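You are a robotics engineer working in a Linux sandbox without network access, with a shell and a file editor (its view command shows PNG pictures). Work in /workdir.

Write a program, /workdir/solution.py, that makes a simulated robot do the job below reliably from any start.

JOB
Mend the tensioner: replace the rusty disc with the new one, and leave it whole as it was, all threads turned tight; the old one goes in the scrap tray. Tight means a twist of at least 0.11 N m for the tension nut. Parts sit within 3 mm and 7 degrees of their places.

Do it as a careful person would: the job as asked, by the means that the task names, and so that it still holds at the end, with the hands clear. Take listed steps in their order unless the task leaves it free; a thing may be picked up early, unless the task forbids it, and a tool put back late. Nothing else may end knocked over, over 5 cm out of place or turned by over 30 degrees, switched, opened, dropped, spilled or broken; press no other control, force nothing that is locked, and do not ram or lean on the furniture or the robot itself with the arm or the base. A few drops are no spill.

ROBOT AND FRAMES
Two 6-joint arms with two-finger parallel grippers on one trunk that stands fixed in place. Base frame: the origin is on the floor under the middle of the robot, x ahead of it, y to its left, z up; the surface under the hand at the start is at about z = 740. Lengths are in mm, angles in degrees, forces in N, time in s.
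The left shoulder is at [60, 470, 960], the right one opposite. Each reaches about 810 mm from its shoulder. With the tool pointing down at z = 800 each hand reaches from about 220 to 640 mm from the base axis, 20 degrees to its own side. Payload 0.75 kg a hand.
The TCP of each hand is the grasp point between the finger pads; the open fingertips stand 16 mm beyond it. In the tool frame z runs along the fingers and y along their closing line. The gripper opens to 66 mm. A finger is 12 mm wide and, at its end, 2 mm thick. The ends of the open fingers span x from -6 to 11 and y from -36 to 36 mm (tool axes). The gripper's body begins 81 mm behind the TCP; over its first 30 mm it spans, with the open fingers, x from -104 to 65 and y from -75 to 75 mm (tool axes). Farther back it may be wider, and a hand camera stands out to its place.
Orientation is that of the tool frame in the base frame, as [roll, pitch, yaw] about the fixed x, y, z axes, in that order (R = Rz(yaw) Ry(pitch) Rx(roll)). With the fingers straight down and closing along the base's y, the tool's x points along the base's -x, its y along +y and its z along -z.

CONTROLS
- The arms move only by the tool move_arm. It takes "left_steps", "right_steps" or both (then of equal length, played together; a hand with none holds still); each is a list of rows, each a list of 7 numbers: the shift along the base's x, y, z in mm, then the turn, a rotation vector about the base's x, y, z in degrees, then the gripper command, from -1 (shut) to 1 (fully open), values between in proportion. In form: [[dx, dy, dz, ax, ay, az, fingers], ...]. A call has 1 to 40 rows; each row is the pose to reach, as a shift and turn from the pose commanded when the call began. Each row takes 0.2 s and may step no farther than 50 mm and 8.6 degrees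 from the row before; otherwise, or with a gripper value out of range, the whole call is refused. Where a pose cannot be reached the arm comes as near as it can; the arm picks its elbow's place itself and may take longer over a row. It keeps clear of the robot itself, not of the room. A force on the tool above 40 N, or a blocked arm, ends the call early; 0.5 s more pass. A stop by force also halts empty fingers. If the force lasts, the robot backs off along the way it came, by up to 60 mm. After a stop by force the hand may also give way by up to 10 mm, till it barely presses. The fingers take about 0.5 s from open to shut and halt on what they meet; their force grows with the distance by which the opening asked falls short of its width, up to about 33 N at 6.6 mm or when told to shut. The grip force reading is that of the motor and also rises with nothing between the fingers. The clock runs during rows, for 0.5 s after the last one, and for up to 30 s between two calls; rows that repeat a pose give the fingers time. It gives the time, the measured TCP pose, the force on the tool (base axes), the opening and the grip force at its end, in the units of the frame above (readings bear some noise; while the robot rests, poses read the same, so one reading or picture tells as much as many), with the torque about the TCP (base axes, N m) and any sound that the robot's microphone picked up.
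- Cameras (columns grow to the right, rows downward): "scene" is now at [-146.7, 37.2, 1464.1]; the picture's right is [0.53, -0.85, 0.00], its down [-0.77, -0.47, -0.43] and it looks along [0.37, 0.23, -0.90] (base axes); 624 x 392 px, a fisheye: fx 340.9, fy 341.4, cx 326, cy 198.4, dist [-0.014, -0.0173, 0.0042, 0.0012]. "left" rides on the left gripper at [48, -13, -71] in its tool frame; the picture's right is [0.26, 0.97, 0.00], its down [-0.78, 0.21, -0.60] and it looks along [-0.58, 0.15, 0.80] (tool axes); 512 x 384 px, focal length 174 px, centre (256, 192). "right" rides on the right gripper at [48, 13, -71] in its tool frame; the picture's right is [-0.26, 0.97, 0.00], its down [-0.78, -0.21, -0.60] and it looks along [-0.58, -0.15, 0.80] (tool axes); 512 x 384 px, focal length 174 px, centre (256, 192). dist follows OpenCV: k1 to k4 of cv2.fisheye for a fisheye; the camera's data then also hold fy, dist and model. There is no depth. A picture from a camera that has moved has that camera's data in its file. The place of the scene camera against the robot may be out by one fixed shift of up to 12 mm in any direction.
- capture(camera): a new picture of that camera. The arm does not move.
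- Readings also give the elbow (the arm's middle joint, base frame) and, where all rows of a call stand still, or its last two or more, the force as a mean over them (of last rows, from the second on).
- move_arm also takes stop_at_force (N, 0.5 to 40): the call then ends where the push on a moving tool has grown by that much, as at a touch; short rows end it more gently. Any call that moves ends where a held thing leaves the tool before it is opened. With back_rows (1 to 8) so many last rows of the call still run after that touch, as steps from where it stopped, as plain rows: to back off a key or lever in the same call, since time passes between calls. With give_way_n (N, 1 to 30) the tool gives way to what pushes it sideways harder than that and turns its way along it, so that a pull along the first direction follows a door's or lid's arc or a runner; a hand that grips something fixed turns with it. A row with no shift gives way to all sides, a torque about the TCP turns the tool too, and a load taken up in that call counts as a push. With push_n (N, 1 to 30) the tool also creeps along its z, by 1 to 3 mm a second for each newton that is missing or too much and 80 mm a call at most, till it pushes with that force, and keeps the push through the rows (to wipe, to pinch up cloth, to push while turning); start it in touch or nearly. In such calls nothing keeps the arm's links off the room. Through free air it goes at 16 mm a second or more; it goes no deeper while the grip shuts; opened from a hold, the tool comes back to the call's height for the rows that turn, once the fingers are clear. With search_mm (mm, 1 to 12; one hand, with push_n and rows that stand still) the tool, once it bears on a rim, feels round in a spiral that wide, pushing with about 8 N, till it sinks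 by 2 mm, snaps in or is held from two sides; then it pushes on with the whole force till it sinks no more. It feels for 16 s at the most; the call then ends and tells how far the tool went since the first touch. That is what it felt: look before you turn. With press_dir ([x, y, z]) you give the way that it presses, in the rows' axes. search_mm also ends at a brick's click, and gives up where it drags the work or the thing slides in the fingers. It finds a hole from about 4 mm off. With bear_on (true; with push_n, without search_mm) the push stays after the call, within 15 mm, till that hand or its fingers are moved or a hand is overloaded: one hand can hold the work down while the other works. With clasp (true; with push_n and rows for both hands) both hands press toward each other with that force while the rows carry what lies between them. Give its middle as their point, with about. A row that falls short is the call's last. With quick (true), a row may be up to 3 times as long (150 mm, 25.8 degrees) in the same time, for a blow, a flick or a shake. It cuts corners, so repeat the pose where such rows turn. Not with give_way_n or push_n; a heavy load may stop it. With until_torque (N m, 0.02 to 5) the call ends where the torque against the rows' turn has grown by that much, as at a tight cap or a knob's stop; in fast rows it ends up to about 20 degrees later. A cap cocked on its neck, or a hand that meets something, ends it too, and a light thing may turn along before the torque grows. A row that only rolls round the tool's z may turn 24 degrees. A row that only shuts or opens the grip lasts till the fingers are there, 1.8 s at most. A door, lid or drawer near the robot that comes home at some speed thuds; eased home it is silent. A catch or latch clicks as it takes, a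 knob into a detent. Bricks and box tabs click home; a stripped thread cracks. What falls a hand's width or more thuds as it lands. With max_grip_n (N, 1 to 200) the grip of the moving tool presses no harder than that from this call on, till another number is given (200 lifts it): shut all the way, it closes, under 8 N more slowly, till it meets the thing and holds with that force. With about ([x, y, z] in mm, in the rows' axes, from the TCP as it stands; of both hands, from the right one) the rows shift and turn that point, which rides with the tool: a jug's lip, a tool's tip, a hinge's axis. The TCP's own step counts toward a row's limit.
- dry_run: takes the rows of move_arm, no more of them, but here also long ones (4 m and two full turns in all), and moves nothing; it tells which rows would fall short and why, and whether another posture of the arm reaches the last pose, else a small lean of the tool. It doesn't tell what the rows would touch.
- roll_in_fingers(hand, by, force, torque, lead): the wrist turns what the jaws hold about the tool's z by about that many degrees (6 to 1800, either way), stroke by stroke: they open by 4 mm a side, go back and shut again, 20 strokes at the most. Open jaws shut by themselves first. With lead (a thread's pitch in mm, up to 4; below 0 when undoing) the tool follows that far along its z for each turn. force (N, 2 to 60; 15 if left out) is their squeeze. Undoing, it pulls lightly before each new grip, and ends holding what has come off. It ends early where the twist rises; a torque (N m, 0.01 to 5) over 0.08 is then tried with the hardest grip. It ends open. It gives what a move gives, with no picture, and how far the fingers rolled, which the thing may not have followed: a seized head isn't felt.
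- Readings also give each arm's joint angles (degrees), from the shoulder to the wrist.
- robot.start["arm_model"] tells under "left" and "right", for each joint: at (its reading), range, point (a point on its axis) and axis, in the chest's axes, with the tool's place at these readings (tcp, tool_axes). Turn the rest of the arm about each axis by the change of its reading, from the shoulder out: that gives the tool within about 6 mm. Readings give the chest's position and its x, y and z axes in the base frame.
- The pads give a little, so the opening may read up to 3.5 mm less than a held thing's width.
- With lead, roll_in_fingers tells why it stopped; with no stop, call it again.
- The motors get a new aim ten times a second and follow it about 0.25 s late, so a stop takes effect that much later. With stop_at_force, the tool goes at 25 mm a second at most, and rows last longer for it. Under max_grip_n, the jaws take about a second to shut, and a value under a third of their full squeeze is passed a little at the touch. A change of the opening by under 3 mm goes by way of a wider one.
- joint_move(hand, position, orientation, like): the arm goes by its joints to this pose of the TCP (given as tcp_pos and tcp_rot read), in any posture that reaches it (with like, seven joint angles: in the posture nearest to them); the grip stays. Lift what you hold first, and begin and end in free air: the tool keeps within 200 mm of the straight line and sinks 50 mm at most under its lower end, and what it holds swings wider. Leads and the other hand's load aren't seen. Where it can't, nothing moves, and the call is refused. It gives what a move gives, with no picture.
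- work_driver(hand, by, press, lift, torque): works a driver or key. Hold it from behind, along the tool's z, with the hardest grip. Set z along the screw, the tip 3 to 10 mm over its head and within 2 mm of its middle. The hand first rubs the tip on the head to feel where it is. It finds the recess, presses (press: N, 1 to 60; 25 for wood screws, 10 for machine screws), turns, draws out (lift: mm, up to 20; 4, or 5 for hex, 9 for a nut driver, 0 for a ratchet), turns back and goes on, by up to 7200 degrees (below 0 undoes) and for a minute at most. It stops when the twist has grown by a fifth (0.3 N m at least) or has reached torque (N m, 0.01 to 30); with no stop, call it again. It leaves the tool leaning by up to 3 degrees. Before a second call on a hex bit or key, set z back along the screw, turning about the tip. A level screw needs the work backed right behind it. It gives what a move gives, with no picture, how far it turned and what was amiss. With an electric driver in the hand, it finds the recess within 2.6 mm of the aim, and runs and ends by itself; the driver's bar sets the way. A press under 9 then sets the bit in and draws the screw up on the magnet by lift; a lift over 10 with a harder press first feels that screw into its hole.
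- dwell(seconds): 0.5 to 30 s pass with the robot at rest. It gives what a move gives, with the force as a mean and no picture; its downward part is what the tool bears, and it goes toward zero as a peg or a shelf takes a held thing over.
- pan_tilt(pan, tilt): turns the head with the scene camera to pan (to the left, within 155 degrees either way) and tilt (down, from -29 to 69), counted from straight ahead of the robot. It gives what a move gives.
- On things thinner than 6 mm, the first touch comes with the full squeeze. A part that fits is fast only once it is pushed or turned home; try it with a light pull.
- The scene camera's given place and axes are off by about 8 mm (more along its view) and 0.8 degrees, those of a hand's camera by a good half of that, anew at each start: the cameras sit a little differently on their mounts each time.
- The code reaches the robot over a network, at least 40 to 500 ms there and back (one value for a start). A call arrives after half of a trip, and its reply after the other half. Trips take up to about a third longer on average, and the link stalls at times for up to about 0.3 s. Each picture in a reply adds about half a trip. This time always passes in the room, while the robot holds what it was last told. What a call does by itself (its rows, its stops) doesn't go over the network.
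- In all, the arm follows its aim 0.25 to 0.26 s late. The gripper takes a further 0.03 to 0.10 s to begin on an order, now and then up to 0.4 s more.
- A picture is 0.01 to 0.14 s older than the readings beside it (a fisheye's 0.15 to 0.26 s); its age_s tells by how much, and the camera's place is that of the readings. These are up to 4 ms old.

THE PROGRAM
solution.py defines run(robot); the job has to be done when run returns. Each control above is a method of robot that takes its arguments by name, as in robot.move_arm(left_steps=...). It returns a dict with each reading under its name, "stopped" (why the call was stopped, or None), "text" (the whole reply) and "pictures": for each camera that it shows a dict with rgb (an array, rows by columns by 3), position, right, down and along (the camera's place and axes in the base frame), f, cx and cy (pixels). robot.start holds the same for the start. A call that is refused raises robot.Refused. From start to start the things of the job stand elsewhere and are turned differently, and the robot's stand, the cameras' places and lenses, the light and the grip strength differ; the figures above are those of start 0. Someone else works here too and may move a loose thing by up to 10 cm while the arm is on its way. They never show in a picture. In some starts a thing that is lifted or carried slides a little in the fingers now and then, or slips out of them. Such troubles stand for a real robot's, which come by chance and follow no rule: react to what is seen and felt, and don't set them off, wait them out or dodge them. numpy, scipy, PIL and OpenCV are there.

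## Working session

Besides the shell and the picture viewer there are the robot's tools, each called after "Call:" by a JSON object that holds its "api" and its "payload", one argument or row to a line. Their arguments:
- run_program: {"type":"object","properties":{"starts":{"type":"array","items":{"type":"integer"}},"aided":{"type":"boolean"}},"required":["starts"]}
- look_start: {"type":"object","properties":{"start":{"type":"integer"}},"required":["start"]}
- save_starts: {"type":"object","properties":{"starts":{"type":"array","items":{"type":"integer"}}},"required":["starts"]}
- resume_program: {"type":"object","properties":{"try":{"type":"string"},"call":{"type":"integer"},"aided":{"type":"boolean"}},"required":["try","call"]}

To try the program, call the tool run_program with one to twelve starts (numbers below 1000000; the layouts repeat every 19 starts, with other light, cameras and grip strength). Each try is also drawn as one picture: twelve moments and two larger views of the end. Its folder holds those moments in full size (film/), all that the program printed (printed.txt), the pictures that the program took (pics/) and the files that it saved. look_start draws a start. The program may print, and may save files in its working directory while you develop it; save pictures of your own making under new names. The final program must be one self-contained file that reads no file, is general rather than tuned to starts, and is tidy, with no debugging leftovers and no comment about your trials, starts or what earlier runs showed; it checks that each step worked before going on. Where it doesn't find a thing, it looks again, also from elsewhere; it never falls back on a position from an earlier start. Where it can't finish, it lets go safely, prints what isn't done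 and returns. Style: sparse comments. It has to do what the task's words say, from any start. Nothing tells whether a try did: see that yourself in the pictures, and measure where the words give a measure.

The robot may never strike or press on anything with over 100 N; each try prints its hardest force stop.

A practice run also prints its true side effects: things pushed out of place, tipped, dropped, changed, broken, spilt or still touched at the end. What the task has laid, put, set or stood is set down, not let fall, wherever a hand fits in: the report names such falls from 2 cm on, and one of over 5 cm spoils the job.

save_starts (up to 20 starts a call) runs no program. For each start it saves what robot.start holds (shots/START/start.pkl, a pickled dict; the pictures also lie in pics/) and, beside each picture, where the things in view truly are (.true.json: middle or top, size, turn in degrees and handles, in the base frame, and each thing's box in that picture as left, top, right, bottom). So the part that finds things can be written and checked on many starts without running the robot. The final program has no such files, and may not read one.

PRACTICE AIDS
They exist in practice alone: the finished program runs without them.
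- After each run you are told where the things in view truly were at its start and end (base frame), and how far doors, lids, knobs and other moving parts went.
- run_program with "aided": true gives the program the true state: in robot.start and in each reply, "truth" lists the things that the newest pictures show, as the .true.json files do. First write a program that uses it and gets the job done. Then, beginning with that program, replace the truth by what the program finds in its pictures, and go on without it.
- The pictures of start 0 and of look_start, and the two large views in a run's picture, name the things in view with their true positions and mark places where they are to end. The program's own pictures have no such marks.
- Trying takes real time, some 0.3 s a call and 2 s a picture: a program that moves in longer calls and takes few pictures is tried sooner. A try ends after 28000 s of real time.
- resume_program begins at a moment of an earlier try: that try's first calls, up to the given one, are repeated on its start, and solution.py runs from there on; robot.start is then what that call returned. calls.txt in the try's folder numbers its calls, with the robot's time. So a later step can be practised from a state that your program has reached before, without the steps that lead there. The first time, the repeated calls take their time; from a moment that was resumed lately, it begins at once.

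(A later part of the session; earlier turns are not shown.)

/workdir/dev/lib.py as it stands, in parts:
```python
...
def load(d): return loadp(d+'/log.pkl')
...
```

Call:
{"api": "run_program", "payload": {
  "starts": [16],
  "aided": true
}}

```text
start 16: the program ran to its end; ended at 223 s after 131 calls; force stops 0; side effects: none; picture: runs/011_start16/film.png
truly, at the start (base frame, mm): disc middle [426.0, 169.0, 753.0], turned -64.0 degrees; spring cup middle [390.0, 40.0, 814.0], turned -90.0 degrees; tension spring middle [390.0, 40.0, 826.0], turned -90.0 degrees; tension nut middle [390.0, 40.0, 843.0], turned -90.0 degrees; rusty disc middle [390.0, 40.0, 803.0], turned -90.0 degrees; scrap top [390.0, -95.0, 752.0], turned -90.0 degrees; scrap tray middle [390.0, -95.0, 759.0], turned -90.0 degrees; tensioner block middle [390.0, 40.0, 795.0], turned -90.0 degrees; service board middle [360.0, 40.0, 744.0], turned -90.0 degrees; tensioner leaflet middle [680.0, -35.0, 873.0], turned -90.0 degrees
truly, at the end (base frame, mm): disc middle [426.0, 169.0, 753.0], turned -64.0 degrees; spring cup middle [388.0, 45.0, 814.0], turned -81.0 degrees; tension nut middle [388.0, 45.0, 848.0], turned -157.0 degrees; rusty disc middle [388.0, 45.0, 803.0], turned -81.0 degrees; scrap top [390.0, -95.0, 752.0], turned -90.0 degrees; tensioner block middle [388.0, 45.0, 795.0], turned -82.0 degrees; service board middle [360.0, 40.0, 744.0], turned -90.0 degrees; scrap tray middle [390.0, -95.0, 759.0], turned -90.0 degrees; embroidery hoop middle [554.0, 239.0, 744.0], turned -20.0 degrees; tensioner leaflet middle [680.0, -35.0, 873.0], turned -90.0 degrees; embroidery hoop middle [723.0, 253.0, 744.0], turned 40.0 degrees; lint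 roller middle [510.0, 460.0, 766.0], turned -85.0 degrees; linen square middle [643.0, -473.0, 753.0], its own corners [[509.0, -340.0, 753.0], [517.0, -597.0, 759.0], [760.0, -598.0, 753.0], [754.0, -342.0, 759.0]], 100% lying open; wool pressing mat middle [640.0, -470.0, 746.0], turned -90.0 degrees; sponge middle [600.0, 410.0, 756.0]
([  0.,   0., 843.]), -83.0, 0)
7 -46.81 [-0.11, 0.04, -0.07] (array([  0.,   0., 843.]), -83.0, 0)
0 30.3 [ -0.83   0.27 835.43] [ -0.03   0.48 835.75] [ -0.8    1.4  835.84] [-0.67, -0.4, -0.14] (array([  0.,   0., 843.]), 29.0, 0) [  0.   0. 826.] -89.0
1 29.2 [ -2.17  -0.61 831.95] [ -1.28  -0.   832.27] [ -2.18   1.07 832.7 ] [-0.75, -0.45, -0.11] (array([  1.,   0., 844.]), 152.0, 0) [  1.   0. 826.] -89.0
2 28.8 [ -2.16  -0.15 832.27] [ -1.56   0.7  831.95] [ -2.02   1.45 832.2 ] [-0.41, -0.32, -0.09] (array([  0.,   0., 844.]), -84.0, 0) [  0.   0. 826.] -89.0
3 28.7 [ -2.2   -0.99 833.27] [ -0.14   0.42 833.03] [ -0.52   0.75 832.91] [0.45, 0.13, -0.09] (array([  0.,   0., 844.]), 43.0, 0) [  1.   0. 826.] -88.0
4 28.7 [ -0.84   0.02 832.84] [ -2.03  -0.46 832.64] [ -2.56   0.44 832.52] [-0.17, -0.37, -0.07] (array([  0.,   0., 845.]), 165.0, 0) [  0.   0. 826.] -87.0
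5 29.1 [ -1.93  -1.58 834.63] [ -1.62   0.29 834.49] [ -2.74   1.32 834.74] [-0.43, -0.5, -0.1] (array([  0.,  -1., 845.]), -70.0, 0) [  1.   0. 826.] -87.0
6 29.3 [ -2.33  -0.38 834.89] [ -0.19   0.9  834.47] [ -1.58   1.78 834.43] [0.63, 0.19, -0.05] (array([  0.,   0., 845.]), 54.0, 0) [  0.   0. 826.] -85.0
7 28.4 [ -2.32  -0.84 833.19] [ -0.19   1.37 833.12] [ -1.09   2.05 832.89] [0.01, -0.33, -0.1] (array([  0.,   0., 846.]), 180.0, 0) [  0.   1. 826.] -85.0
8 29.3 [ -1.28  -0.55 835.23] [  0.81   1.26 834.88] [  0.29   1.78 834.66] [0.39, 0.02, -0.07] (array([  0.,   0., 846.]), -56.0, 0) [  1.   0. 826.] -84.0
9 28.5 [ -2.17  -0.4  833.94] [ -0.63   1.4  834.23] [ -1.18   1.92 834.28] [-0.09, -0.16, -0.11] (array([  0.,   0., 846.]), 67.0, 0) [  1.   0. 826.] -84.0
10 29.1 [ -1.32  -0.33 834.72] [  1.2    1.03 834.33] [  0.73   1.93 834.41] [-0.03, -0.39, -0.09] (array([  0.,   0., 847.]), -169.0, 0) [  1.   0. 826.] -82.0
11 28.7 [ -0.97  -1.14 835.95] [  1.21   2.09 835.57] [  0.34   3.02 835.93] [-0.2, -0.42, -0.1] (array([  0.,   0., 847.]), -45.0, 0) [  1.   0. 826.] -83.0
12 28.7 [ -1.22  -0.59 835.54] [  2.19   2.68 834.87] [  1.51   3.36 835.14] [-0.04, -0.33, -0.13] (array([  0.,   0., 847.]), 77.0, 0) [  1.   0. 826.] -82.0
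13 28.2 [ -1.56  -0.15 834.79] [  0.64   2.7  834.5 ] [ -0.04   3.51 834.85] [-0.08, -0.42, -0.09] (array([  0.,   0., 848.]), -157.0, 0) [  0.   0. 826.] -82.0
(array([  0.,   0., 848.]), -157.0, 0) {'name': 'tension spring', 'centre': [388.0, 45.0, 826.0], 'size': [17.0, 17.0, 18.0], 'yaw': -80.0, 'tilt': 0, 'foot_top_z': [817.0, 835.0]} 44.2
```

```bash
cd /workdir && cat src/10_base.py src/20_view.py
```

```text
"""Mend the thread tensioner: strip the post, scrap the rusty disc, rebuild with the new one.

Positions are in the kit frame (mm): origin on the floor under the post, x toward the
board's nearer long edge, z up. The hand cameras tie each arm to that frame.
"""
from dataclasses import dataclass

import cv2
import numpy as np
from scipy.spatial.transform import Rotation

TABLE, BOARD, PLATE, POST_TOP = 740.0, 748.0, 782.3, 841.0
BOARD_LO, BOARD_HI = (-130.0, -190.0, TABLE), (70.0, 190.0, BOARD)
PLATE_LO, PLATE_HI = (-29.95, -44.95, 768.0), (29.95, 44.95, PLATE)
OPEN, TIP = 66.0, 15.5
UP = np.array([0.0, 0.0, 1.0])
JOINTS = [0, 1, 3, 4, 5, 6]


class Trouble(Exception):
    """A step that could not be done."""


def rot(vector):
    return cv2.Rodrigues(np.radians(np.array(vector, float)))[0]


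def rotvec(matrix):
    return Rotation.from_matrix(matrix).as_rotvec(degrees=True)


def from_rpy(angles):
    return Rotation.from_euler("xyz", angles, degrees=True).as_matrix()


def from_axes(axes):
    u, _, v = np.linalg.svd(np.array(axes, float).T)
    return u @ v


def down(yaw):
    """Fingers straight down, the hand camera looking toward this heading."""
    return rot([0, 0, yaw]) @ np.diag([-1.0, 1.0, -1.0])


def norm(v):
    return np.linalg.norm(v, axis=-1)


def unit(v):
    return v / (norm(v)[..., None] + 1e-12)


def robust_fit(residuals, x, prior, information, scale, sigma, rounds=4):
    """Gauss-Newton with Cauchy weights and a Gaussian prior; gives x and its information."""
    x = np.array(x, float)
    for _ in range(rounds):
        r = residuals(x)
        jac = np.array([(residuals(x + 0.01 * e) - r) / 0.01 for e in np.eye(len(x))]).T
        weighted = jac.T / (1 + (r / scale) ** 2) / sigma ** 2
        total = weighted @ jac + information
        x -= np.linalg.solve(total, weighted @ r + information @ (x - prior))
    return x, total


class View:
    """A picture with its camera's place and axes."""

    def __init__(self, picture):
        self.rgb = np.asarray(picture["rgb"], np.float32)
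        self.focal = np.array([picture["f"], picture.get("fy", picture["f"])])
        self.centre = np.array([picture["cx"], picture["cy"]]) - 0.5
        self.dist = picture["dist"] if picture.get("model") == "fisheye" else None
        self.pose = (np.array(picture["position"], float),
                     from_axes([picture["right"], picture["down"], picture["along"]]))

    def project(self, points, pose=None):
        place, axes = pose or self.pose
        local = (points - place) @ axes
        flat = local[..., :2] / np.maximum(local[..., 2:], 1e-2)
        if self.dist is not None:
            angle = np.arctan(norm(flat))[..., None]
            bend = 1 + sum(k * angle ** (2 * i + 2) for i, k in enumerate(self.dist))
            flat = unit(flat) * angle * bend
        return flat * self.focal + self.centre

    def inside(self, pixels, margin=3):
        size = np.array(self.rgb.shape[1::-1])
        return ((pixels > margin) & (pixels < size - 1 - margin)).all(-1)

    def sample(self, pixels, image=None):
        grid = np.clip(pixels, -9, 9999).astype(np.float32)
        return cv2.remap(self.rgb if image is None else image, grid[..., 0], grid[..., 1],
                         cv2.INTER_LINEAR, borderMode=cv2.BORDER_CONSTANT)

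    def edges(self, outline, reach, strength, pose=None):
        """Seek the strongest edge across each outline sample: pixels, normals, found."""
        points, tangents, outward = outline
        pixels = self.project(points, pose)
        normals = unit(self.project(points + 0.1 * tangents, pose) - pixels)[:, ::-1] * [1, -1]
        side = ((self.project(points + 0.1 * outward, pose) - pixels) * normals).sum(1)
        normals *= np.sign(side)[:, None]
        steps = np.arange(-reach - 3.5, reach + 3.6, 0.5)
        line = pixels[:, None] + steps[:, None] * normals[:, None]
        colour = self.sample(line)
        slope, valid = strength(colour[:, :-10], colour[:, 6:-4] - colour[:, 4:-6], colour[:, 10:])
        peak = (slope >= np.roll(slope, 1, 1)) & (slope >= np.roll(slope, -1, 1))
        score = np.where(valid & peak & self.inside(line[:, 5:-5]), slope, 0)[:, 2:-2]
        best = score.argmax(1) + 2
        around = np.arange(-2, 3)
        weight = np.take_along_axis(slope, best[:, None] + around, 1)
        weight = np.maximum(weight - 0.4 * weight[:, 2:3], 0)
        offset = steps[5:-5][best] + 0.5 * (weight @ around) / (weight.sum(1) + 1e-6)
        return pixels + offset[:, None] * normals, normals, score.max(1) > 7


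def blueness(colour):
    return (colour[..., 2] - colour[..., 0]) / (colour[..., 2] + colour[..., 0] + 10)


def board_edge(inner, step, outer):
    valid = ((blueness(inner) > blueness(outer) + 0.1) & (inner[..., 2] > 35)
             & (outer[..., 0] > inner[..., 0] + 45) & (outer[..., 1] > 0.8 * outer[..., 0]))
    return step[..., 0], valid


def plate_edge(inner, step, outer):
    valid = ((blueness(outer) > blueness(inner) + 0.07) & (outer[..., 2] > 40)
             & (inner[..., 0] > outer[..., 0] + 20) & (inner[..., 1] > 70))
    return -step[..., 0], valid


def finger_edge(inner, step, outer):
    return step.mean(-1), (inner.max(-1) < 70) & (outer.max(-1) > 60)


def box_outline(eye, lo, hi, radius, counts):
    """Samples of the silhouette along the four sides of a box with rounded edges."""
    points, tangents, outward = [], [], []
    for across, along in ((0, 1), (1, 0)):
        for sign, edge in ((-1, lo[across] + radius), (1, hi[across] - radius)):
            p = np.zeros((counts[along], 3))
            p[:, across] = edge
            p[:, along] = np.linspace(lo[along] + 6, hi[along] - 6, counts[along])
            p[:, 2] = lo[2] + radius if sign * (eye[across] - edge) > radius else hi[2] - radius
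            t = np.tile(np.eye(3)[along], (len(p), 1))
            n = unit(np.cross(p - eye, t))
            n *= sign * np.sign(n[:, across:across + 1])
            points.append(p + radius * n)
            tangents.append(t)
            outward.append(n)
    return np.vstack(points), np.vstack(tangents), np.vstack(outward)


def kit_edges(view, pose, reach):
    """Board and plate edges found near where this camera pose expects them."""
    board = box_outline(pose[0], BOARD_LO, BOARD_HI, 0.5, (36, 68))
    plate = box_outline(pose[0], PLATE_LO, PLATE_HI, 1.55, (16, 24))
    plate = tuple(part[plate[2][:, 2] > -0.02] for part in plate)
    matches = []
    for outline, strength in ((board, board_edge), (plate, plate_edge)):
        pixels, normals, found = view.edges(outline, reach, strength, pose)
        matches.append((outline[0][found], pixels[found], normals[found]))
    return [np.vstack(part) for part in zip(*matches)]


def finger_outline(gap):
    """Samples of the fingertips' silhouette in the tool frame."""
    points, tangents, outward = [], [], []
    for s in (-1, 1):
        y = s * gap / 2
        for start, along, lengths, out in (
                ([8.56, y + 2.52 * s, 14.97], [0.195, 0.454 * s, -1], (2, 16, 10), [0, s, 0.5]),
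                ([8.56, y, 14.97], [-1, 0, 0], (3, 7, 4), [0, 0, 1]),
                ([-1.05, y + 0.04 * s, 14.96], [-0.361, 0.101 * s, -1], (3, 22, 10), [-1, 0, 0.5])):
            for length in np.linspace(*lengths):
                points.append(np.add(start, length * np.array(along)))
                tangents.append(along)
                outward.append(out)
    return np.array(points), np.array(tangents, float), np.array(outward, float)


def fit_mount(view, given):
    """The hand camera's true pose in the tool frame, from the fully open fingers."""
    outline = finger_outline(OPEN)
    information = np.diag(1 / np.array([8, 8, 8, 0.25, 0.25, 0.25]) ** 2)
    x = np.zeros(6)

    def pose(x):
        return given[0] + x[:3], rot(x[3:]) @ given[1]

    def misfit(x):
        return ((view.project(outline[0], pose(x)) - pixels) * normals).sum(1)[found]

    for reach in (16, 10, 5, 2):
        pixels, normals, found = view.edges(outline, reach, finger_edge, pose(x))
        x, _ = robust_fit(misfit, x, 0, information, reach / 5, reach / 5)
    return pose(x) if (np.abs(misfit(x)) < 0.5).sum() >= 32 else None


def top_view(view, height, lo, hi, step):
    """The picture laid on a level plane: colours and the points they belong to."""
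    x, y = np.meshgrid(np.arange(lo[0], hi[0], step), np.arange(lo[1], hi[1], step), indexing="ij")
    points = np.stack([x, y, np.full(x.shape, height)], -1)
    return view.sample(view.project(points)), points


def largest_blob(mask):
    count, labels, stats, _ = cv2.connectedComponentsWithStats(mask.astype(np.uint8))
    return labels == 1 + stats[1:, cv2.CC_STAT_AREA].argmax() if count > 1 else mask


def find_kit(view):
    """The kit frame in the base frame (origin, axes) from the scene camera, or None."""
    colour, points = top_view(view, BOARD, (100, -600), (800, 600), 2.0)
    blue = (blueness(colour) > 0.17) & (colour[..., 1] > 1.2 * colour[..., 0]) & (colour[..., 2] > 45)
    blue = largest_blob(cv2.morphologyEx(blue.astype(np.uint8), cv2.MORPH_OPEN, np.ones((3, 3))) > 0)
    if blue.sum() < 3500:
        return None
    middle, size, angle = cv2.minAreaRect(points[blue][:, :2].astype(np.float32))
    if not 330 < max(size) < 430:
        return None
    angle += 90 if size[0] > size[1] else 0
    light = cv2.GaussianBlur(view.rgb.min(-1), (0, 0), 0.8)
    shifts = np.array([(middle[0] + x, middle[1] + y, 0)
                       for x in range(-70, 71, 2) for y in range(-70, 71, 2)])
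    best = (0, None)
    for yaw in (angle, angle + 180):
        axes, score = rot([0, 0, yaw]), 0
        for lo, hi, sign in ((BOARD_LO, BOARD_HI, 1), (PLATE_LO, PLATE_HI, -1)):
            rim, _, outward = box_outline(9999 * UP, lo, hi, 0.5, (8, 12))
            outer, inner = (view.sample(view.project(shifts[:, None] + (rim + d * outward) @ axes.T), light)
                            for d in (5, -5))
            score = score + np.clip(sign * (outer - inner), -20, 120).mean(1)
        if score.max() > best[0]:
            best = (score.max(), (shifts[score.argmax()], axes))
    return best[1] if best[0] > 70 else None
```

```bash
cd /workdir && cat src/40_arm.py && cat dev/build.sh dev/harness.py dev/e1.py dev/e3.py dev/lib.py dev/mont.py
```

```text
class Chain:
    """Kinematics of one arm in the base frame; angles in degrees."""

    def __init__(self, model, chest):
        self.zero = np.array(model["at"])[JOINTS]
        self.points = np.array(model["point"])[JOINTS] + chest
        self.axes = unit(np.array(model["axis"])[JOINTS])
        self.tool = (np.array(model["tcp"]) + chest, from_axes(model["tool_axes"]))
        self.shoulder = self.points[1]
        self.span = norm(self.points[2] - self.points[1]) + norm(self.points[4] - self.points[2])
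        self.hand = norm(self.tool[0] - self.points[4])

    def forward(self, q, jacobian=False):
        turn, shift, axes, points = np.eye(3), np.zeros(3), [], []
        for axis, point, angle in zip(self.axes, self.points, q - self.zero):
            axes.append(turn @ axis)
            points.append(turn @ point + shift)
            step = rot(axis * angle)
            turn, shift = turn @ step, shift + turn @ (point - step @ point)
        pose = (turn @ self.tool[0] + shift, turn @ self.tool[1])
        if not jacobian:
            return pose
        return pose, np.vstack([np.radians(np.cross(axes, pose[0] - points)).T, np.array(axes).T])

    def inverse(self, pose, q):
        q = np.array(q, float)
        for _ in range(60):
            (place, axes), jac = self.forward(q, True)
            error = np.r_[pose[0] - place, rotvec(pose[1] @ axes.T)]
            if np.abs(error).max() < 2e-3:
                break
            step = np.linalg.solve(jac.T @ jac + 1e-3 * np.eye(6), jac.T @ error)
            q += step * min(1, 8 / np.abs(step).max())
            q[2] = max(q[2], 16.0)
        return q

    def blend(self, q, pose):
        """Joint angles made finer by the pose reading."""
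        (place, axes), jac = self.forward(q, True)
        weighted = jac.T * np.array([0.3, 0.3, 0.3, 0.7, 0.7, 0.7])
        error = np.r_[pose[0] - place, rotvec(pose[1] @ axes.T)]
        return q + np.linalg.solve(weighted @ jac + np.eye(6), weighted @ error)


class Arm:
    """One arm, moved by its joints with allowance for their sag and friction."""

    STRAIGHTEST = 36.0

    def __init__(self, robot, side):
        self.robot, self.side = robot, side
        self.sign = 1 if side == "left" else -1
        self.chain = Chain(robot.start["arm_model"][side], np.round(robot.start["chest position"]))
        self.kit = (np.zeros(3), np.eye(3))
        self.error = np.zeros(9)  # joint offsets, then a shift of the whole arm
        self.doubt = np.diag(np.array([1.5, 0.6, 0.6, 3, 2.5, 3, 12, 12, 3]) ** 2.0)
        self.trim = np.zeros((2, 6))
        self.opening = OPEN
        self.command = self.looked_from = None
        self.read(robot.start)
        place, axes = self.chain.forward(self.q)
        view = View(robot.start["pictures"][side])
        self.given_mount = (axes.T @ (view.pose[0] - place), axes.T @ view.pose[1])
        self.mount = fit_mount(view, self.given_mount)

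    def read(self, reply):
        self.reply = reply
        pose = (np.array(reply[self.side + "_tcp_pos"]), from_rpy(reply[self.side + "_tcp_rot"]))
        self.q = self.chain.blend(np.array(reply[self.side + "_joint angles"])[JOINTS], pose)
        self.gap = reply[self.side + "_finger_gap"]

    def pose(self, q=None, error=None):
        """The tool's true pose in the kit frame."""
        error = self.error if error is None else error
        place, axes = self.chain.forward((self.q if q is None else q) + error[:6])
        return (place + error[6:] - self.kit[0]) @ self.kit[1], self.kit[1].T @ axes

    def where(self, point):
        place, axes = self.pose()
        return place + axes @ point

    def joints_for(self, target, axes, point, near):
        """Joint readings that put a point of the tool at the target, leaning if it is too far."""
        target = self.kit[0] + self.kit[1] @ target - self.error[6:]
        outward = np.cross(unit((target - self.chain.shoulder) * [1, 1, 0]), UP)
        limit = self.chain.span * np.cos(np.radians(self.STRAIGHTEST - 11.3) / 2)
        for lean in np.arange(0, 40, 0.1):
            turned = rot(outward * lean) @ self.kit[1] @ axes
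            place = target - turned @ point
            if norm(place - self.chain.hand * turned[:, 2] - self.chain.shoulder) < limit:
                break
        return self.chain.inverse((place, turned), near + self.error[:6]) - self.error[:6]

    def distance(self, spot):
        """Level distance from the shoulder to a spot."""
        return norm((self.kit[0] - self.chain.shoulder)[:2] + np.asarray(spot)[..., :2] @ self.kit[1][:2, :2].T)

    def lag(self, q, way):
        """Reading less command of each joint when it slides that way (0: at ease)."""
        lever = norm((self.chain.forward(q)[0] - self.chain.shoulder)[:2])
        sag = np.array([0, 0.003 * lever, 0.35, 0, 0, 0])
        friction = np.array([0.13, 0.0023 * lever, 0.45, 0.15, 0.22, 0.13])
        sag += self.trim.mean(0)
        friction += (self.trim[0] - self.trim[1]) / 2
        return sag - way * friction

    def jump(self, pose):
        """Go to a base-frame pose by the joints, which also fixes what is commanded."""
        angles = Rotation.from_matrix(pose[1]).as_euler("xyz", degrees=True)
        self.read(self.robot.joint_move(hand=self.side, position=pose[0].tolist(), orientation=angles.tolist(),
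                                        like=np.insert(self.q, 2, 0.0).tolist()))
        self.command = None if self.reply["stopped"] else pose

    def send(self, commands, openings=None, **options):
        """Play joint commands as rows; False if the call was cut short."""
        if self.command is None:
            self.resume()
        rows = []
        for i, q in enumerate(commands):
            pose = self.chain.forward(q)
            opening = self.opening if openings is None else openings[i]
            rows.append(np.r_[pose[0] - self.command[0], rotvec(pose[1] @ self.command[1].T),
                              np.clip(2 * opening / OPEN - 1, -1, 1)].tolist())
        self.read(self.robot.move_arm(**{self.side + "_steps": rows}, **options))
        self.opening = opening
        self.command = None if self.reply["stopped"] else pose
        return self.command is not None

    def resume(self):
        for _ in range(3):
            self.jump(self.chain.forward(self.q - self.lag(self.q, 0)))
            if self.command is not None:
                return
        raise Trouble(f"the {self.side} arm is blocked")

    def follow(self, path, learn=True):
        """Take the joints through a list of readings and leave them at ease."""
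        path = np.vstack([self.q, path])
        steps = np.diff(path, axis=0)
        busy = np.abs(path - path[0]).max(0) > [0.02, 0.04, 0.1, 0.05, 0.05, 0.2]
        ways = np.sign(steps) * busy
        commands = [path[0] - self.lag(path[0], 0.8 * ways[0])]
        commands += [q - self.lag(q, way) for q, way in zip(path[1:], ways)]
        commands += [commands[-1], path[-1] - self.lag(path[-1], 0)]
        if not all(self.send(commands[i:i + 40]) for i in range(0, len(commands), 40)):
            return False
        if learn:
            slid = (path[-1] - path[max(0, len(path) - 5)]) * ways[-1] > 0.25
            miss = np.clip(self.q - path[-1], -0.4, 0.4)
            self.trim[(ways[-1] > 0).astype(int), range(6)] += 0.35 * miss * slid
            self.trim = np.clip(self.trim, -0.8, 0.8)
        return True

    def line(self, start, goal, point, near, stride):
        turn = rotvec(goal[1] @ start[1].T)
        count = int(max(1, np.ceil(norm(goal[0] - start[0]) / stride), np.ceil(norm(turn) / 6)))
        path = []
        for share in np.arange(1, count + 1) / count:
            near = self.joints_for(start[0] + share * (goal[0] - start[0]), rot(share * turn) @ start[1], point, near)
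            path.append(near)
        return path

    def move(self, target, axes, point, stride=20.0, learn=True):
        """Carry a point of the tool along a straight line to the target."""
        start = (self.where(point), self.pose()[1])
        return self.follow(self.line(start, (np.array(target, float), axes), point, self.q, stride), learn)

    def nudge(self, target, point, level_only=False, gain=1.0):
        """A small correction of position alone, by the three joints that do it most cleanly."""
        error = (target - self.where(point)) * gain
        joints = [0, 4] if level_only else [0, 4, 1]
        jac = np.zeros((3, 6))
        for j in joints:
            place, axes = self.pose(self.q + 0.1 * np.eye(6)[j])
            jac[:, j] = (place + axes @ point - self.where(point)) / 0.1
        step = np.zeros(6)
        step[joints] = np.linalg.solve(jac[:len(joints), joints], error[:len(joints)])
        return self.follow([self.q + np.clip(step, -1.5, 1.5)], learn=False)

    def settle(self, target, axes, point, across=0.7, along=1.2, tries=8):
        """Move there and correct until the point is within these level and upright bounds."""
        for _ in range(3):
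            if norm(target - self.where(point)) > 4 or norm(rotvec(axes @ self.pose()[1].T)) > 1.5 + 3 * bool(_):
                self.move(target, axes, point)
        for _ in range(tries):
            error = target - self.where(point)
            if norm(error[:2]) < across and abs(error[2]) < along:
                return True
            self.nudge(target, point, level_only=abs(error[2]) < 0.8 * along)
        return False

    def fingers(self, opening, rows=2, **options):
        self.send([self.q - self.lag(self.q, 0)] * rows, [opening] * rows, **options)

    def look(self):
        """A hand picture in the kit frame; its edges correct the arm's calibration."""
        view = View(self.robot.capture(camera=self.side)["pictures"][self.side])
        axes = view.pose[1] @ self.given_mount[1].T
        self.q = self.chain.blend(self.q, (view.pose[0] - axes @ self.given_mount[0], axes))
        self.mount = self.mount or fit_mount(view, self.given_mount)
        if self.mount is None:
            return None
        if self.looked_from is None:
            starts = [np.r_[np.zeros(6), x, y, 0] for x in (0, -20, 20) for y in (0, -20, 20)]
            fits = [self.match(view, start, (24, 16, 10, 6, 3, 2)) for start in starts]
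        else:
            way = 3 + np.abs(self.q - self.looked_from)[:5].sum() + 0.05 * abs(self.q - self.looked_from)[5]
            self.doubt += np.diag((way * np.array([0, 0, 0, 0.01, 0.01, 0.01, 0.03, 0.03, 0.03])) ** 2)
            fits = [self.match(view, self.error, (6, 3, 2))]
        agreeing, error, doubt = max(fits, key=lambda fit: fit[0])
        if agreeing >= (85 if self.looked_from is None else 20):
            self.error, self.doubt, self.looked_from = error, doubt, self.q
        if self.looked_from is None:
            return None
        view.pose, view.tool, view.gap, view.agreeing = self.eye(self.error), self.pose(), self.gap, agreeing
        return view

    def eye(self, error):
        place, axes = self.pose(error=error)
        return place + axes @ self.mount[0], axes @ self.mount[1]

    def match(self, view, error, reaches):
        def misfit(error):
            return ((view.project(points, self.eye(error)) - pixels) * normals).sum(1)

        information = np.linalg.inv(self.doubt)
        for reach in reaches:
            points, pixels, normals = kit_edges(view, self.eye(error), reach)
            error, total = robust_fit(misfit, error, self.error, information, reach / 5, 0.4 + reach / 8, 3)
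        return (np.abs(misfit(error)) < 0.5).sum(), error, np.linalg.inv(total)


#!/bin/bash
cd /workdir
if [ "$1" = final ]; then cat src/*.py > solution.py
else cat src/*.py dev/harness.py "$@" > solution.py
cat >> solution.py <<'X'

_run=run
def run(robot):
    _run(_Log(robot))
X
fi
python3 -m py_compile solution.py

# ---- dev harness
import pickle as _pk, time as _time, traceback as _tb
np.set_printoptions(suppress=True,linewidth=220,precision=2)
_T={'t':0,'n':0,'truth':{},'pic':0}
class _Log:
    def __init__(s,robot):
        s._r=robot; s.start=robot.start; s.Refused=robot.Refused
        s._f=open('log.pkl','wb'); s._put('start',{},robot.start)
    def _put(s,n,k,o):
        _T['t']=o.get('time',_T['t'])
        for t in o.get('truth') or []: _T['truth'][t['name']]=t
        _pk.dump((n,k,o),s._f); s._f.flush()
    def __getattr__(s,n):
        def f(**k):
            try: o=getattr(s._r,n)(**k)
            except s.Refused as e:
                dbg('REFUSED',n,e); raise
            _T['n']+=1; s._put(n,k,o)
            ex=[l for l in o['text'].split('\n') if not l.startswith(('time:','left_','right_','chest','head pan','taken','left joints allow','right joints allow'))]
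            if ex or o['stopped']: dbg('  !',n,o['stopped'],ex)
            return o
        return f
_dbgf=open('dbg.txt','w')
def dbg(*a): print(f"[{_T['n']} {_T['t']:.0f}s]",*a,file=_dbgf,flush=True)
def tr(n):
    t=_T['truth'].get(n); b=_T['truth'].get('tensioner block')
    return None if not t or not b else (np.array(t['centre'])-[*b['centre'][:2],0],t.get('yaw'),t.get('tilt'))
_vf=open('views.pkl','wb')
_look=Arm.look
def _look2(self):
    e0=self.where(np.zeros(3)); v=_look(self)
    if v is not None:
        v.n=_T['n']; _pk.dump(dict(v.__dict__,rgb=v.rgb.astype(np.uint8),side=self.side,mount=self.mount,truth={k:tr(k) for k in ('disc','rusty disc','spring cup','tension spring','tension nut','scrap tray')}),_vf); _vf.flush()
    dbg('look',self.side,v and v.agreeing,'tcp',self.where(np.zeros(3)),'shift',self.where(np.zeros(3))-e0,'tilt',np.degrees(self.pose()[1][:2,2]),'gap',self.gap)
    return v
Arm.look=_look2
_follow=Arm.follow
def _follow2(self,path,*a,**k):
    q0=self.q.copy(); r=_follow(self,path,*a,**k)
    dbg('   mv',self.side[0],len(path),'tcp',self.pose()[0].round(1),'err',(self.pose()[0]-self.pose(np.array(path[-1]))[0]).round(1),'dq',path[-1]-q0,'miss',self.q-path[-1],'F',self.reply[self.side+'_force'],'g',self.gap)
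    return r
Arm.follow=_follow2
def setup(robot):
    arms=[Arm(robot,'left'),Arm(robot,'right')]
    for a in arms: a.jump((np.array([330.,400*a.sign,1030]),down(-45*a.sign)))
    robot.pan_tilt(pan=0,tilt=55); robot.dwell(seconds=0.5)
    kit=find_kit(View(robot.capture(camera='scene')['pictures']['scene']))
    print(kit[0],rotvec(kit[1]))
    for a in arms: a.kit=kit
    a=min(arms,key=lambda a:a.distance([0,0]))
    R=down(-90*a.sign)
    a.move([-30,130*a.sign,950],R,np.zeros(3)); v=a.look(); print(a.side,a.distance([0,0]),v.agreeing,a.error,a.mount[0])
    a.move([0,0,900],R,np.zeros(3)); v=a.look(); print(v.agreeing,a.error)
    return arms,a,R
def turn(a,h0,h1,z,T,dz=0):
    n=int(np.ceil(abs(h1-h0)/7.5)); q=a.q; path=[]
    for s in np.arange(1,n+1)/n:
        q=a.joints_for(np.array([0,0,z+dz*s]),down(h0+(h1-h0)*s),T,q); path.append(q)
    way=np.array([0,0,0,0,0,np.sign(path[-1][5]-a.q[5])])
    a.send([q-a.lag(q,way) for q in path])
def run(robot):
    arms,a,R=setup(robot)
    H=-48*a.sign; T=np.array([0.5,0,TIP]); h=a.side; z=834.
    a.move([0,0,865],down(H-60),T); a.fingers(44); a.look()
    a.settle(np.array([0,0,858.]),down(H-60),T)
    for i in range(14):
        a.settle(np.array([0,0,z]),down(H-60),T,0.8,2.0)
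        a.fingers(0,3); p0=a.where(T)
        if i==0:
            for k in range(8):
                turn(a,H-60+k,H-59+k,p0[2],T); print(k,a.q[5].round(2),a.reply[h+'_moment'],tr('tension nut'))
        turn(a,H-60+8*(i==0),H+60,p0[2],T); p1=a.where(T); m=a.reply[h+'_moment']
        q=a.q.copy(); q[1]-=0.6; q[4]+=0.3; a.follow([q],False); p2=a.where(T); a.look()
        print(i,a.gap,p0,p1,p2,m,tr('tension nut'),tr('tension spring')[0],tr('tensioner block')[1])
        if p2[2]-p1[2]>4: break
        a.fingers(44); turn(a,H+60,H-60,z,T)
    a.move([0,0,870],down(H+60),T,5); a.look(); print(tr('tension nut'),_T['truth']['tension spring'],a.gap)
    a.move([0,0,870],down(H),T,5); a.look()
import glob,pickle,sys
exec(''.join(open(f).read() for f in sorted(glob.glob('/workdir/src/*.py'))))
np.set_printoptions(suppress=True,linewidth=220,precision=2)
def loadp(f):
    out=[]
    with open(f,'rb') as f:
        while 1:
            try: out.append(pickle.load(f))
            except Exception: break
    return out
def load(d): return loadp(d+'/log.pkl')
def views(d):
    out=[]
    for x in loadp(d+'/views.pkl'):
        v=View.__new__(View); v.__dict__.update(x); v.rgb=v.rgb.astype(np.float32); out.append(v)
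    return out
def tile(ims,cols,out='/workdir/pics/a.png'):
    h=max(i.shape[0] for i in ims);w=max(i.shape[1] for i in ims); rows=-(-len(ims)//cols)
    G=np.zeros((rows*h,cols*w,3),np.uint8)
    for k,i in enumerate(ims): G[k//cols*h:k//cols*h+i.shape[0],k%cols*w:k%cols*w+i.shape[1]]=i
    cv2.imwrite(out,G)
def crop(v,c,half,sc,pts=(),label=''):
    c=np.round(c).astype(int); im=cv2.getRectSubPix(v.rgb[...,::-1].astype(np.uint8),(2*half+1,2*half+1),(float(c[0]),float(c[1])))
    im=cv2.resize(im,None,fx=sc,fy=sc,interpolation=cv2.INTER_CUBIC)
    for P,col in pts:
        for p in np.reshape(P,(-1,2)):
            p=((p-c+half+.5)*sc).astype(int)
            if 0<=p[0]<im.shape[1] and 0<=p[1]<im.shape[0]: im[p[1],p[0]]=col; im[p[1]-1,p[0]]=col; im[p[1],p[0]-1]=col
    cv2.putText(im,label,(3,12),0,0.4,(0,0,0),3);cv2.putText(im,label,(3,12),0,0.4,(0,255,255),1)
    return im
import sys,cv2,numpy as np
# usage: mont.py out cols scale [crop x0,y0,x1,y1|-] files...
out,cols,sc,crop=sys.argv[1],int(sys.argv[2]),float(sys.argv[3]),sys.argv[4]
ims=[]
for f in sys.argv[5:]:
    im=cv2.imread(f)
    if crop!='-':
        x0,y0,x1,y1=map(int,crop.split(',')); im=im[y0:y1,x0:x1]
    im=cv2.resize(im,None,fx=sc,fy=sc,interpolation=cv2.INTER_CUBIC if sc>1 else cv2.INTER_AREA)
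    p=f.split('/'); lab=(p[-3][:14]+' ' if len(p)>2 else '')+p[-1][:-4]
    cv2.putText(im,lab,(3,14),0,0.45,(0,0,0),3);cv2.putText(im,lab,(3,14),0,0.45,(0,255,255),1)
    ims.append(im)
h=max(i.shape[0] for i in ims);w=max(i.shape[1] for i in ims)
rows=-(-len(ims)//cols)
G=np.zeros((rows*h,cols*w,3),np.uint8)
for k,i in enumerate(ims): G[k//cols*h:k//cols*h+i.shape[0],k%cols*w:k%cols*w+i.shape[1]]=i
cv2.imwrite(out,G)
```

```bash
cd /workdir && ls runs && cat runs/011_start16/printed.txt | cut -c1-220 && ls runs/011_start16/pics | head -50 && python3 - <<'E'
import json
for t in json.load(open('/workdir/shots/0/pics/000_scene.true.json')) if False else []: print(t)
import glob
print(glob.glob('/workdir/shots/0/*')+glob.glob('/workdir/shots/0/*/*'))
E
```

```text
002_start1
003_start4
004_start4
005_start0
005_start13
005_start16
005_start4
006_start4
007_start4
008_start1
008_start4
008_start9
009_start9
010_start16
011_start16
[390.  43.   0.] [ 0.  0. -0.]
left 539.656372148055 183 [ 0.24 -0.29 -0.14  1.45 -2.51 -0.61 -8.28  7.26  0.18] [ 51.71 -11.27 -73.08]
130 [-0.46 -0.29 -0.14  1.75 -2.23 -1.44 -9.36  5.3  -0.02]
0 -54.01 [0.49, 0.53, -0.12] (array([  0.,   0., 843.]), -90.0, 0)
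1 -52.87 [0.41, 0.51, -0.08] (array([  0.,   0., 843.]), -88.0, 0)
2 -51.77 [0.18, 0.15, -0.11] (array([  0.,   0., 843.]), -87.0, 0)
3 -51.01 [0.46, 0.44, -0.14] (array([  0.,   0., 843.]), -87.0, 0)
4 -49.81 [0.41, 0.36, -0.09] (array([  0.,   0., 843.]), -85.0, 0)
5 -49.02 [-0.23, -0.17, -0.09] (array([  0.,   0., 843.]), -85.0, 0)
6 -47.78 [0.43, 0.44, -0.09] (array([  0.,   0., 843.]), -83.0, 0)
7 -46.81 [-0.11, 0.04, -0.07] (array([  0.,   0., 843.]), -83.0, 0)
0 30.3 [ -0.83   0.27 835.43] [ -0.03   0.48 835.75] [ -0.8    1.4  835.84] [-0.67, -0.4, -0.14] (array([  0.,   0., 843.]), 29.0, 0) [  0.   0. 826.] -89.0
1 29.2 [ -2.17  -0.61 831.95] [ -1.28  -0.   832.27] [ -2.18   1.07 832.7 ] [-0.75, -0.45, -0.11] (array([  1.,   0., 844.]), 152.0, 0) [  1.   0. 826.] -89.0
2 28.8 [ -2.16  -0.15 832.27] [ -1.56   0.7  831.95] [ -2.02   1.45 832.2 ] [-0.41, -0.32, -0.09] (array([  0.,   0., 844.]), -84.0, 0) [  0.   0. 826.] -89.0
3 28.7 [ -2.2   -0.99 833.27] [ -0.14   0.42 833.03] [ -0.52   0.75 832.91] [0.45, 0.13, -0.09] (array([  0.,   0., 844.]), 43.0, 0) [  1.   0. 826.] -88.0
4 28.7 [ -0.84   0.02 832.84] [ -2.03  -0.46 832.64] [ -2.56   0.44 832.52] [-0.17, -0.37, -0.07] (array([  0.,   0., 845.]), 165.0, 0) [  0.   0. 826.] -87.0
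5 29.1 [ -1.93  -1.58 834.63] [ -1.62   0.29 834.49] [ -2.74   1.32 834.74] [-0.43, -0.5, -0.1] (array([  0.,  -1., 845.]), -70.0, 0) [  1.   0. 826.] -87.0
6 29.3 [ -2.33  -0.38 834.89] [ -0.19   0.9  834.47] [ -1.58   1.78 834.43] [0.63, 0.19, -0.05] (array([  0.,   0., 845.]), 54.0, 0) [  0.   0. 826.] -85.0
7 28.4 [ -2.32  -0.84 833.19] [ -0.19   1.37 833.12] [ -1.09   2.05 832.89] [0.01, -0.33, -0.1] (array([  0.,   0., 846.]), 180.0, 0) [  0.   1. 826.] -85.0
8 29.3 [ -1.28  -0.55 835.23] [  0.81   1.26 834.88] [  0.29   1.78 834.66] [0.39, 0.02, -0.07] (array([  0.,   0., 846.]), -56.0, 0) [  1.   0. 826.] -84.0
9 28.5 [ -2.17  -0.4  833.94] [ -0.63   1.4  834.23] [ -1.18   1.92 834.28] [-0.09, -0.16, -0.11] (array([  0.,   0., 846.]), 67.0, 0) [  1.   0. 826.] -84.0
10 29.1 [ -1.32  -0.33 834.72] [  1.2    1.03 834.33] [  0.73   1.93 834.41] [-0.03, -0.39, -0.09] (array([  0.,   0., 847.]), -169.0, 0) [  1.   0. 826.] -82.0
11 28.7 [ -0.97  -1.14 835.95] [  1.21   2.09 835.57] [  0.34   3.02 835.93] [-0.2, -0.42, -0.1] (array([  0.,   0., 847.]), -45.0, 0) [  1.   0. 826.] -83.0
12 28.7 [ -1.22  -0.59 835.54] [  2.19   2.68 834.87] [  1.51   3.36 835.14] [-0.04, -0.33, -0.13] (array([  0.,   0., 847.]), 77.0, 0) [  1.   0. 826.] -82.0
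13 28.2 [ -1.56  -0.15 834.79] [  0.64   2.7  834.5 ] [ -0.04   3.51 834.85] [-0.08, -0.42, -0.09] (array([  0.,   0., 848.]), -157.0, 0) [  0.   0. 826.] -82.0
(array([  0.,   0., 848.]), -157.0, 0) {'name': 'tension spring', 'centre': [388.0, 45.0, 826.0], 'size': [17.0, 17.0, 18.0], 'yaw': -80.0, 'tilt': 0, 'foot_top_z': [817.0, 835.0]} 44.2
000_left.json
000_left.png
000_right.json
000_right.png
000_scene.json
000_scene.png
006_scene.json
006_scene.png
008_left.json
008_left.png
011_left.json
011_left.png
014_left.json
014_left.png
043_left.json
043_left.png
051_left.json
051_left.png
059_left.json
059_left.png
067_left.json
067_left.png
075_left.json
075_left.png
084_left.json
084_left.png
094_left.json
094_left.png
104_left.json
104_left.png
111_left.json
111_left.png
119_left.json
119_left.png
127_left.json
127_left.png
136_left.json
136_left.png
144_left.json
144_left.png
153_left.json
153_left.png
158_left.json
158_left.png
160_left.json
160_left.png
['/workdir/shots/0/start.pkl', '/workdir/shots/0/pics', '/workdir/shots/0/pics/000_scene.png', '/workdir/shots/0/pics/000_left.json', '/workdir/shots/0/pics/000_left.png', '/workdir/shots/0/pics/000_scene.json', '/workdir/shots/0/pics/000_scene.true.json', '/workdir/shots/0/pics/000_right.true.json', '/workdir/shots/0/pics/000_right.png', '/workdir/shots/0/pics/000_left.true.json', '/workdir/shots/0/pics/000_right.json']
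```

View /workdir/start0/pics/000_scene.png

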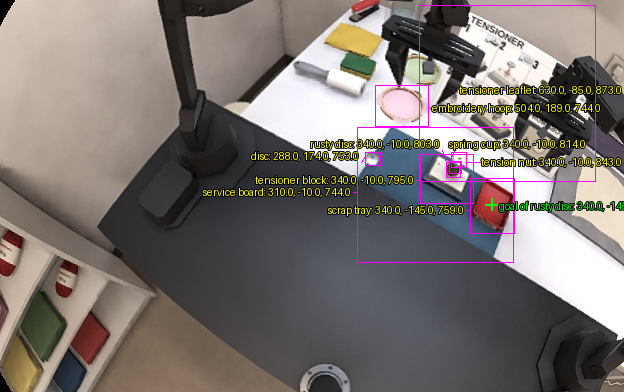

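```bash
cd /workdir && d=runs/011_start16/pics && python3 dev/mont.py pics/a.png 2 1.4 - $d/008_left.png $d/011_left.png $d/014_left.png $d/043_left.png && cat shots/0/pics/000_scene.true.json | python3 -c "
import json,sys
for t in json.load(sys.stdin): print(t)" | cut -c1-260
```

```text
time_s
things
```

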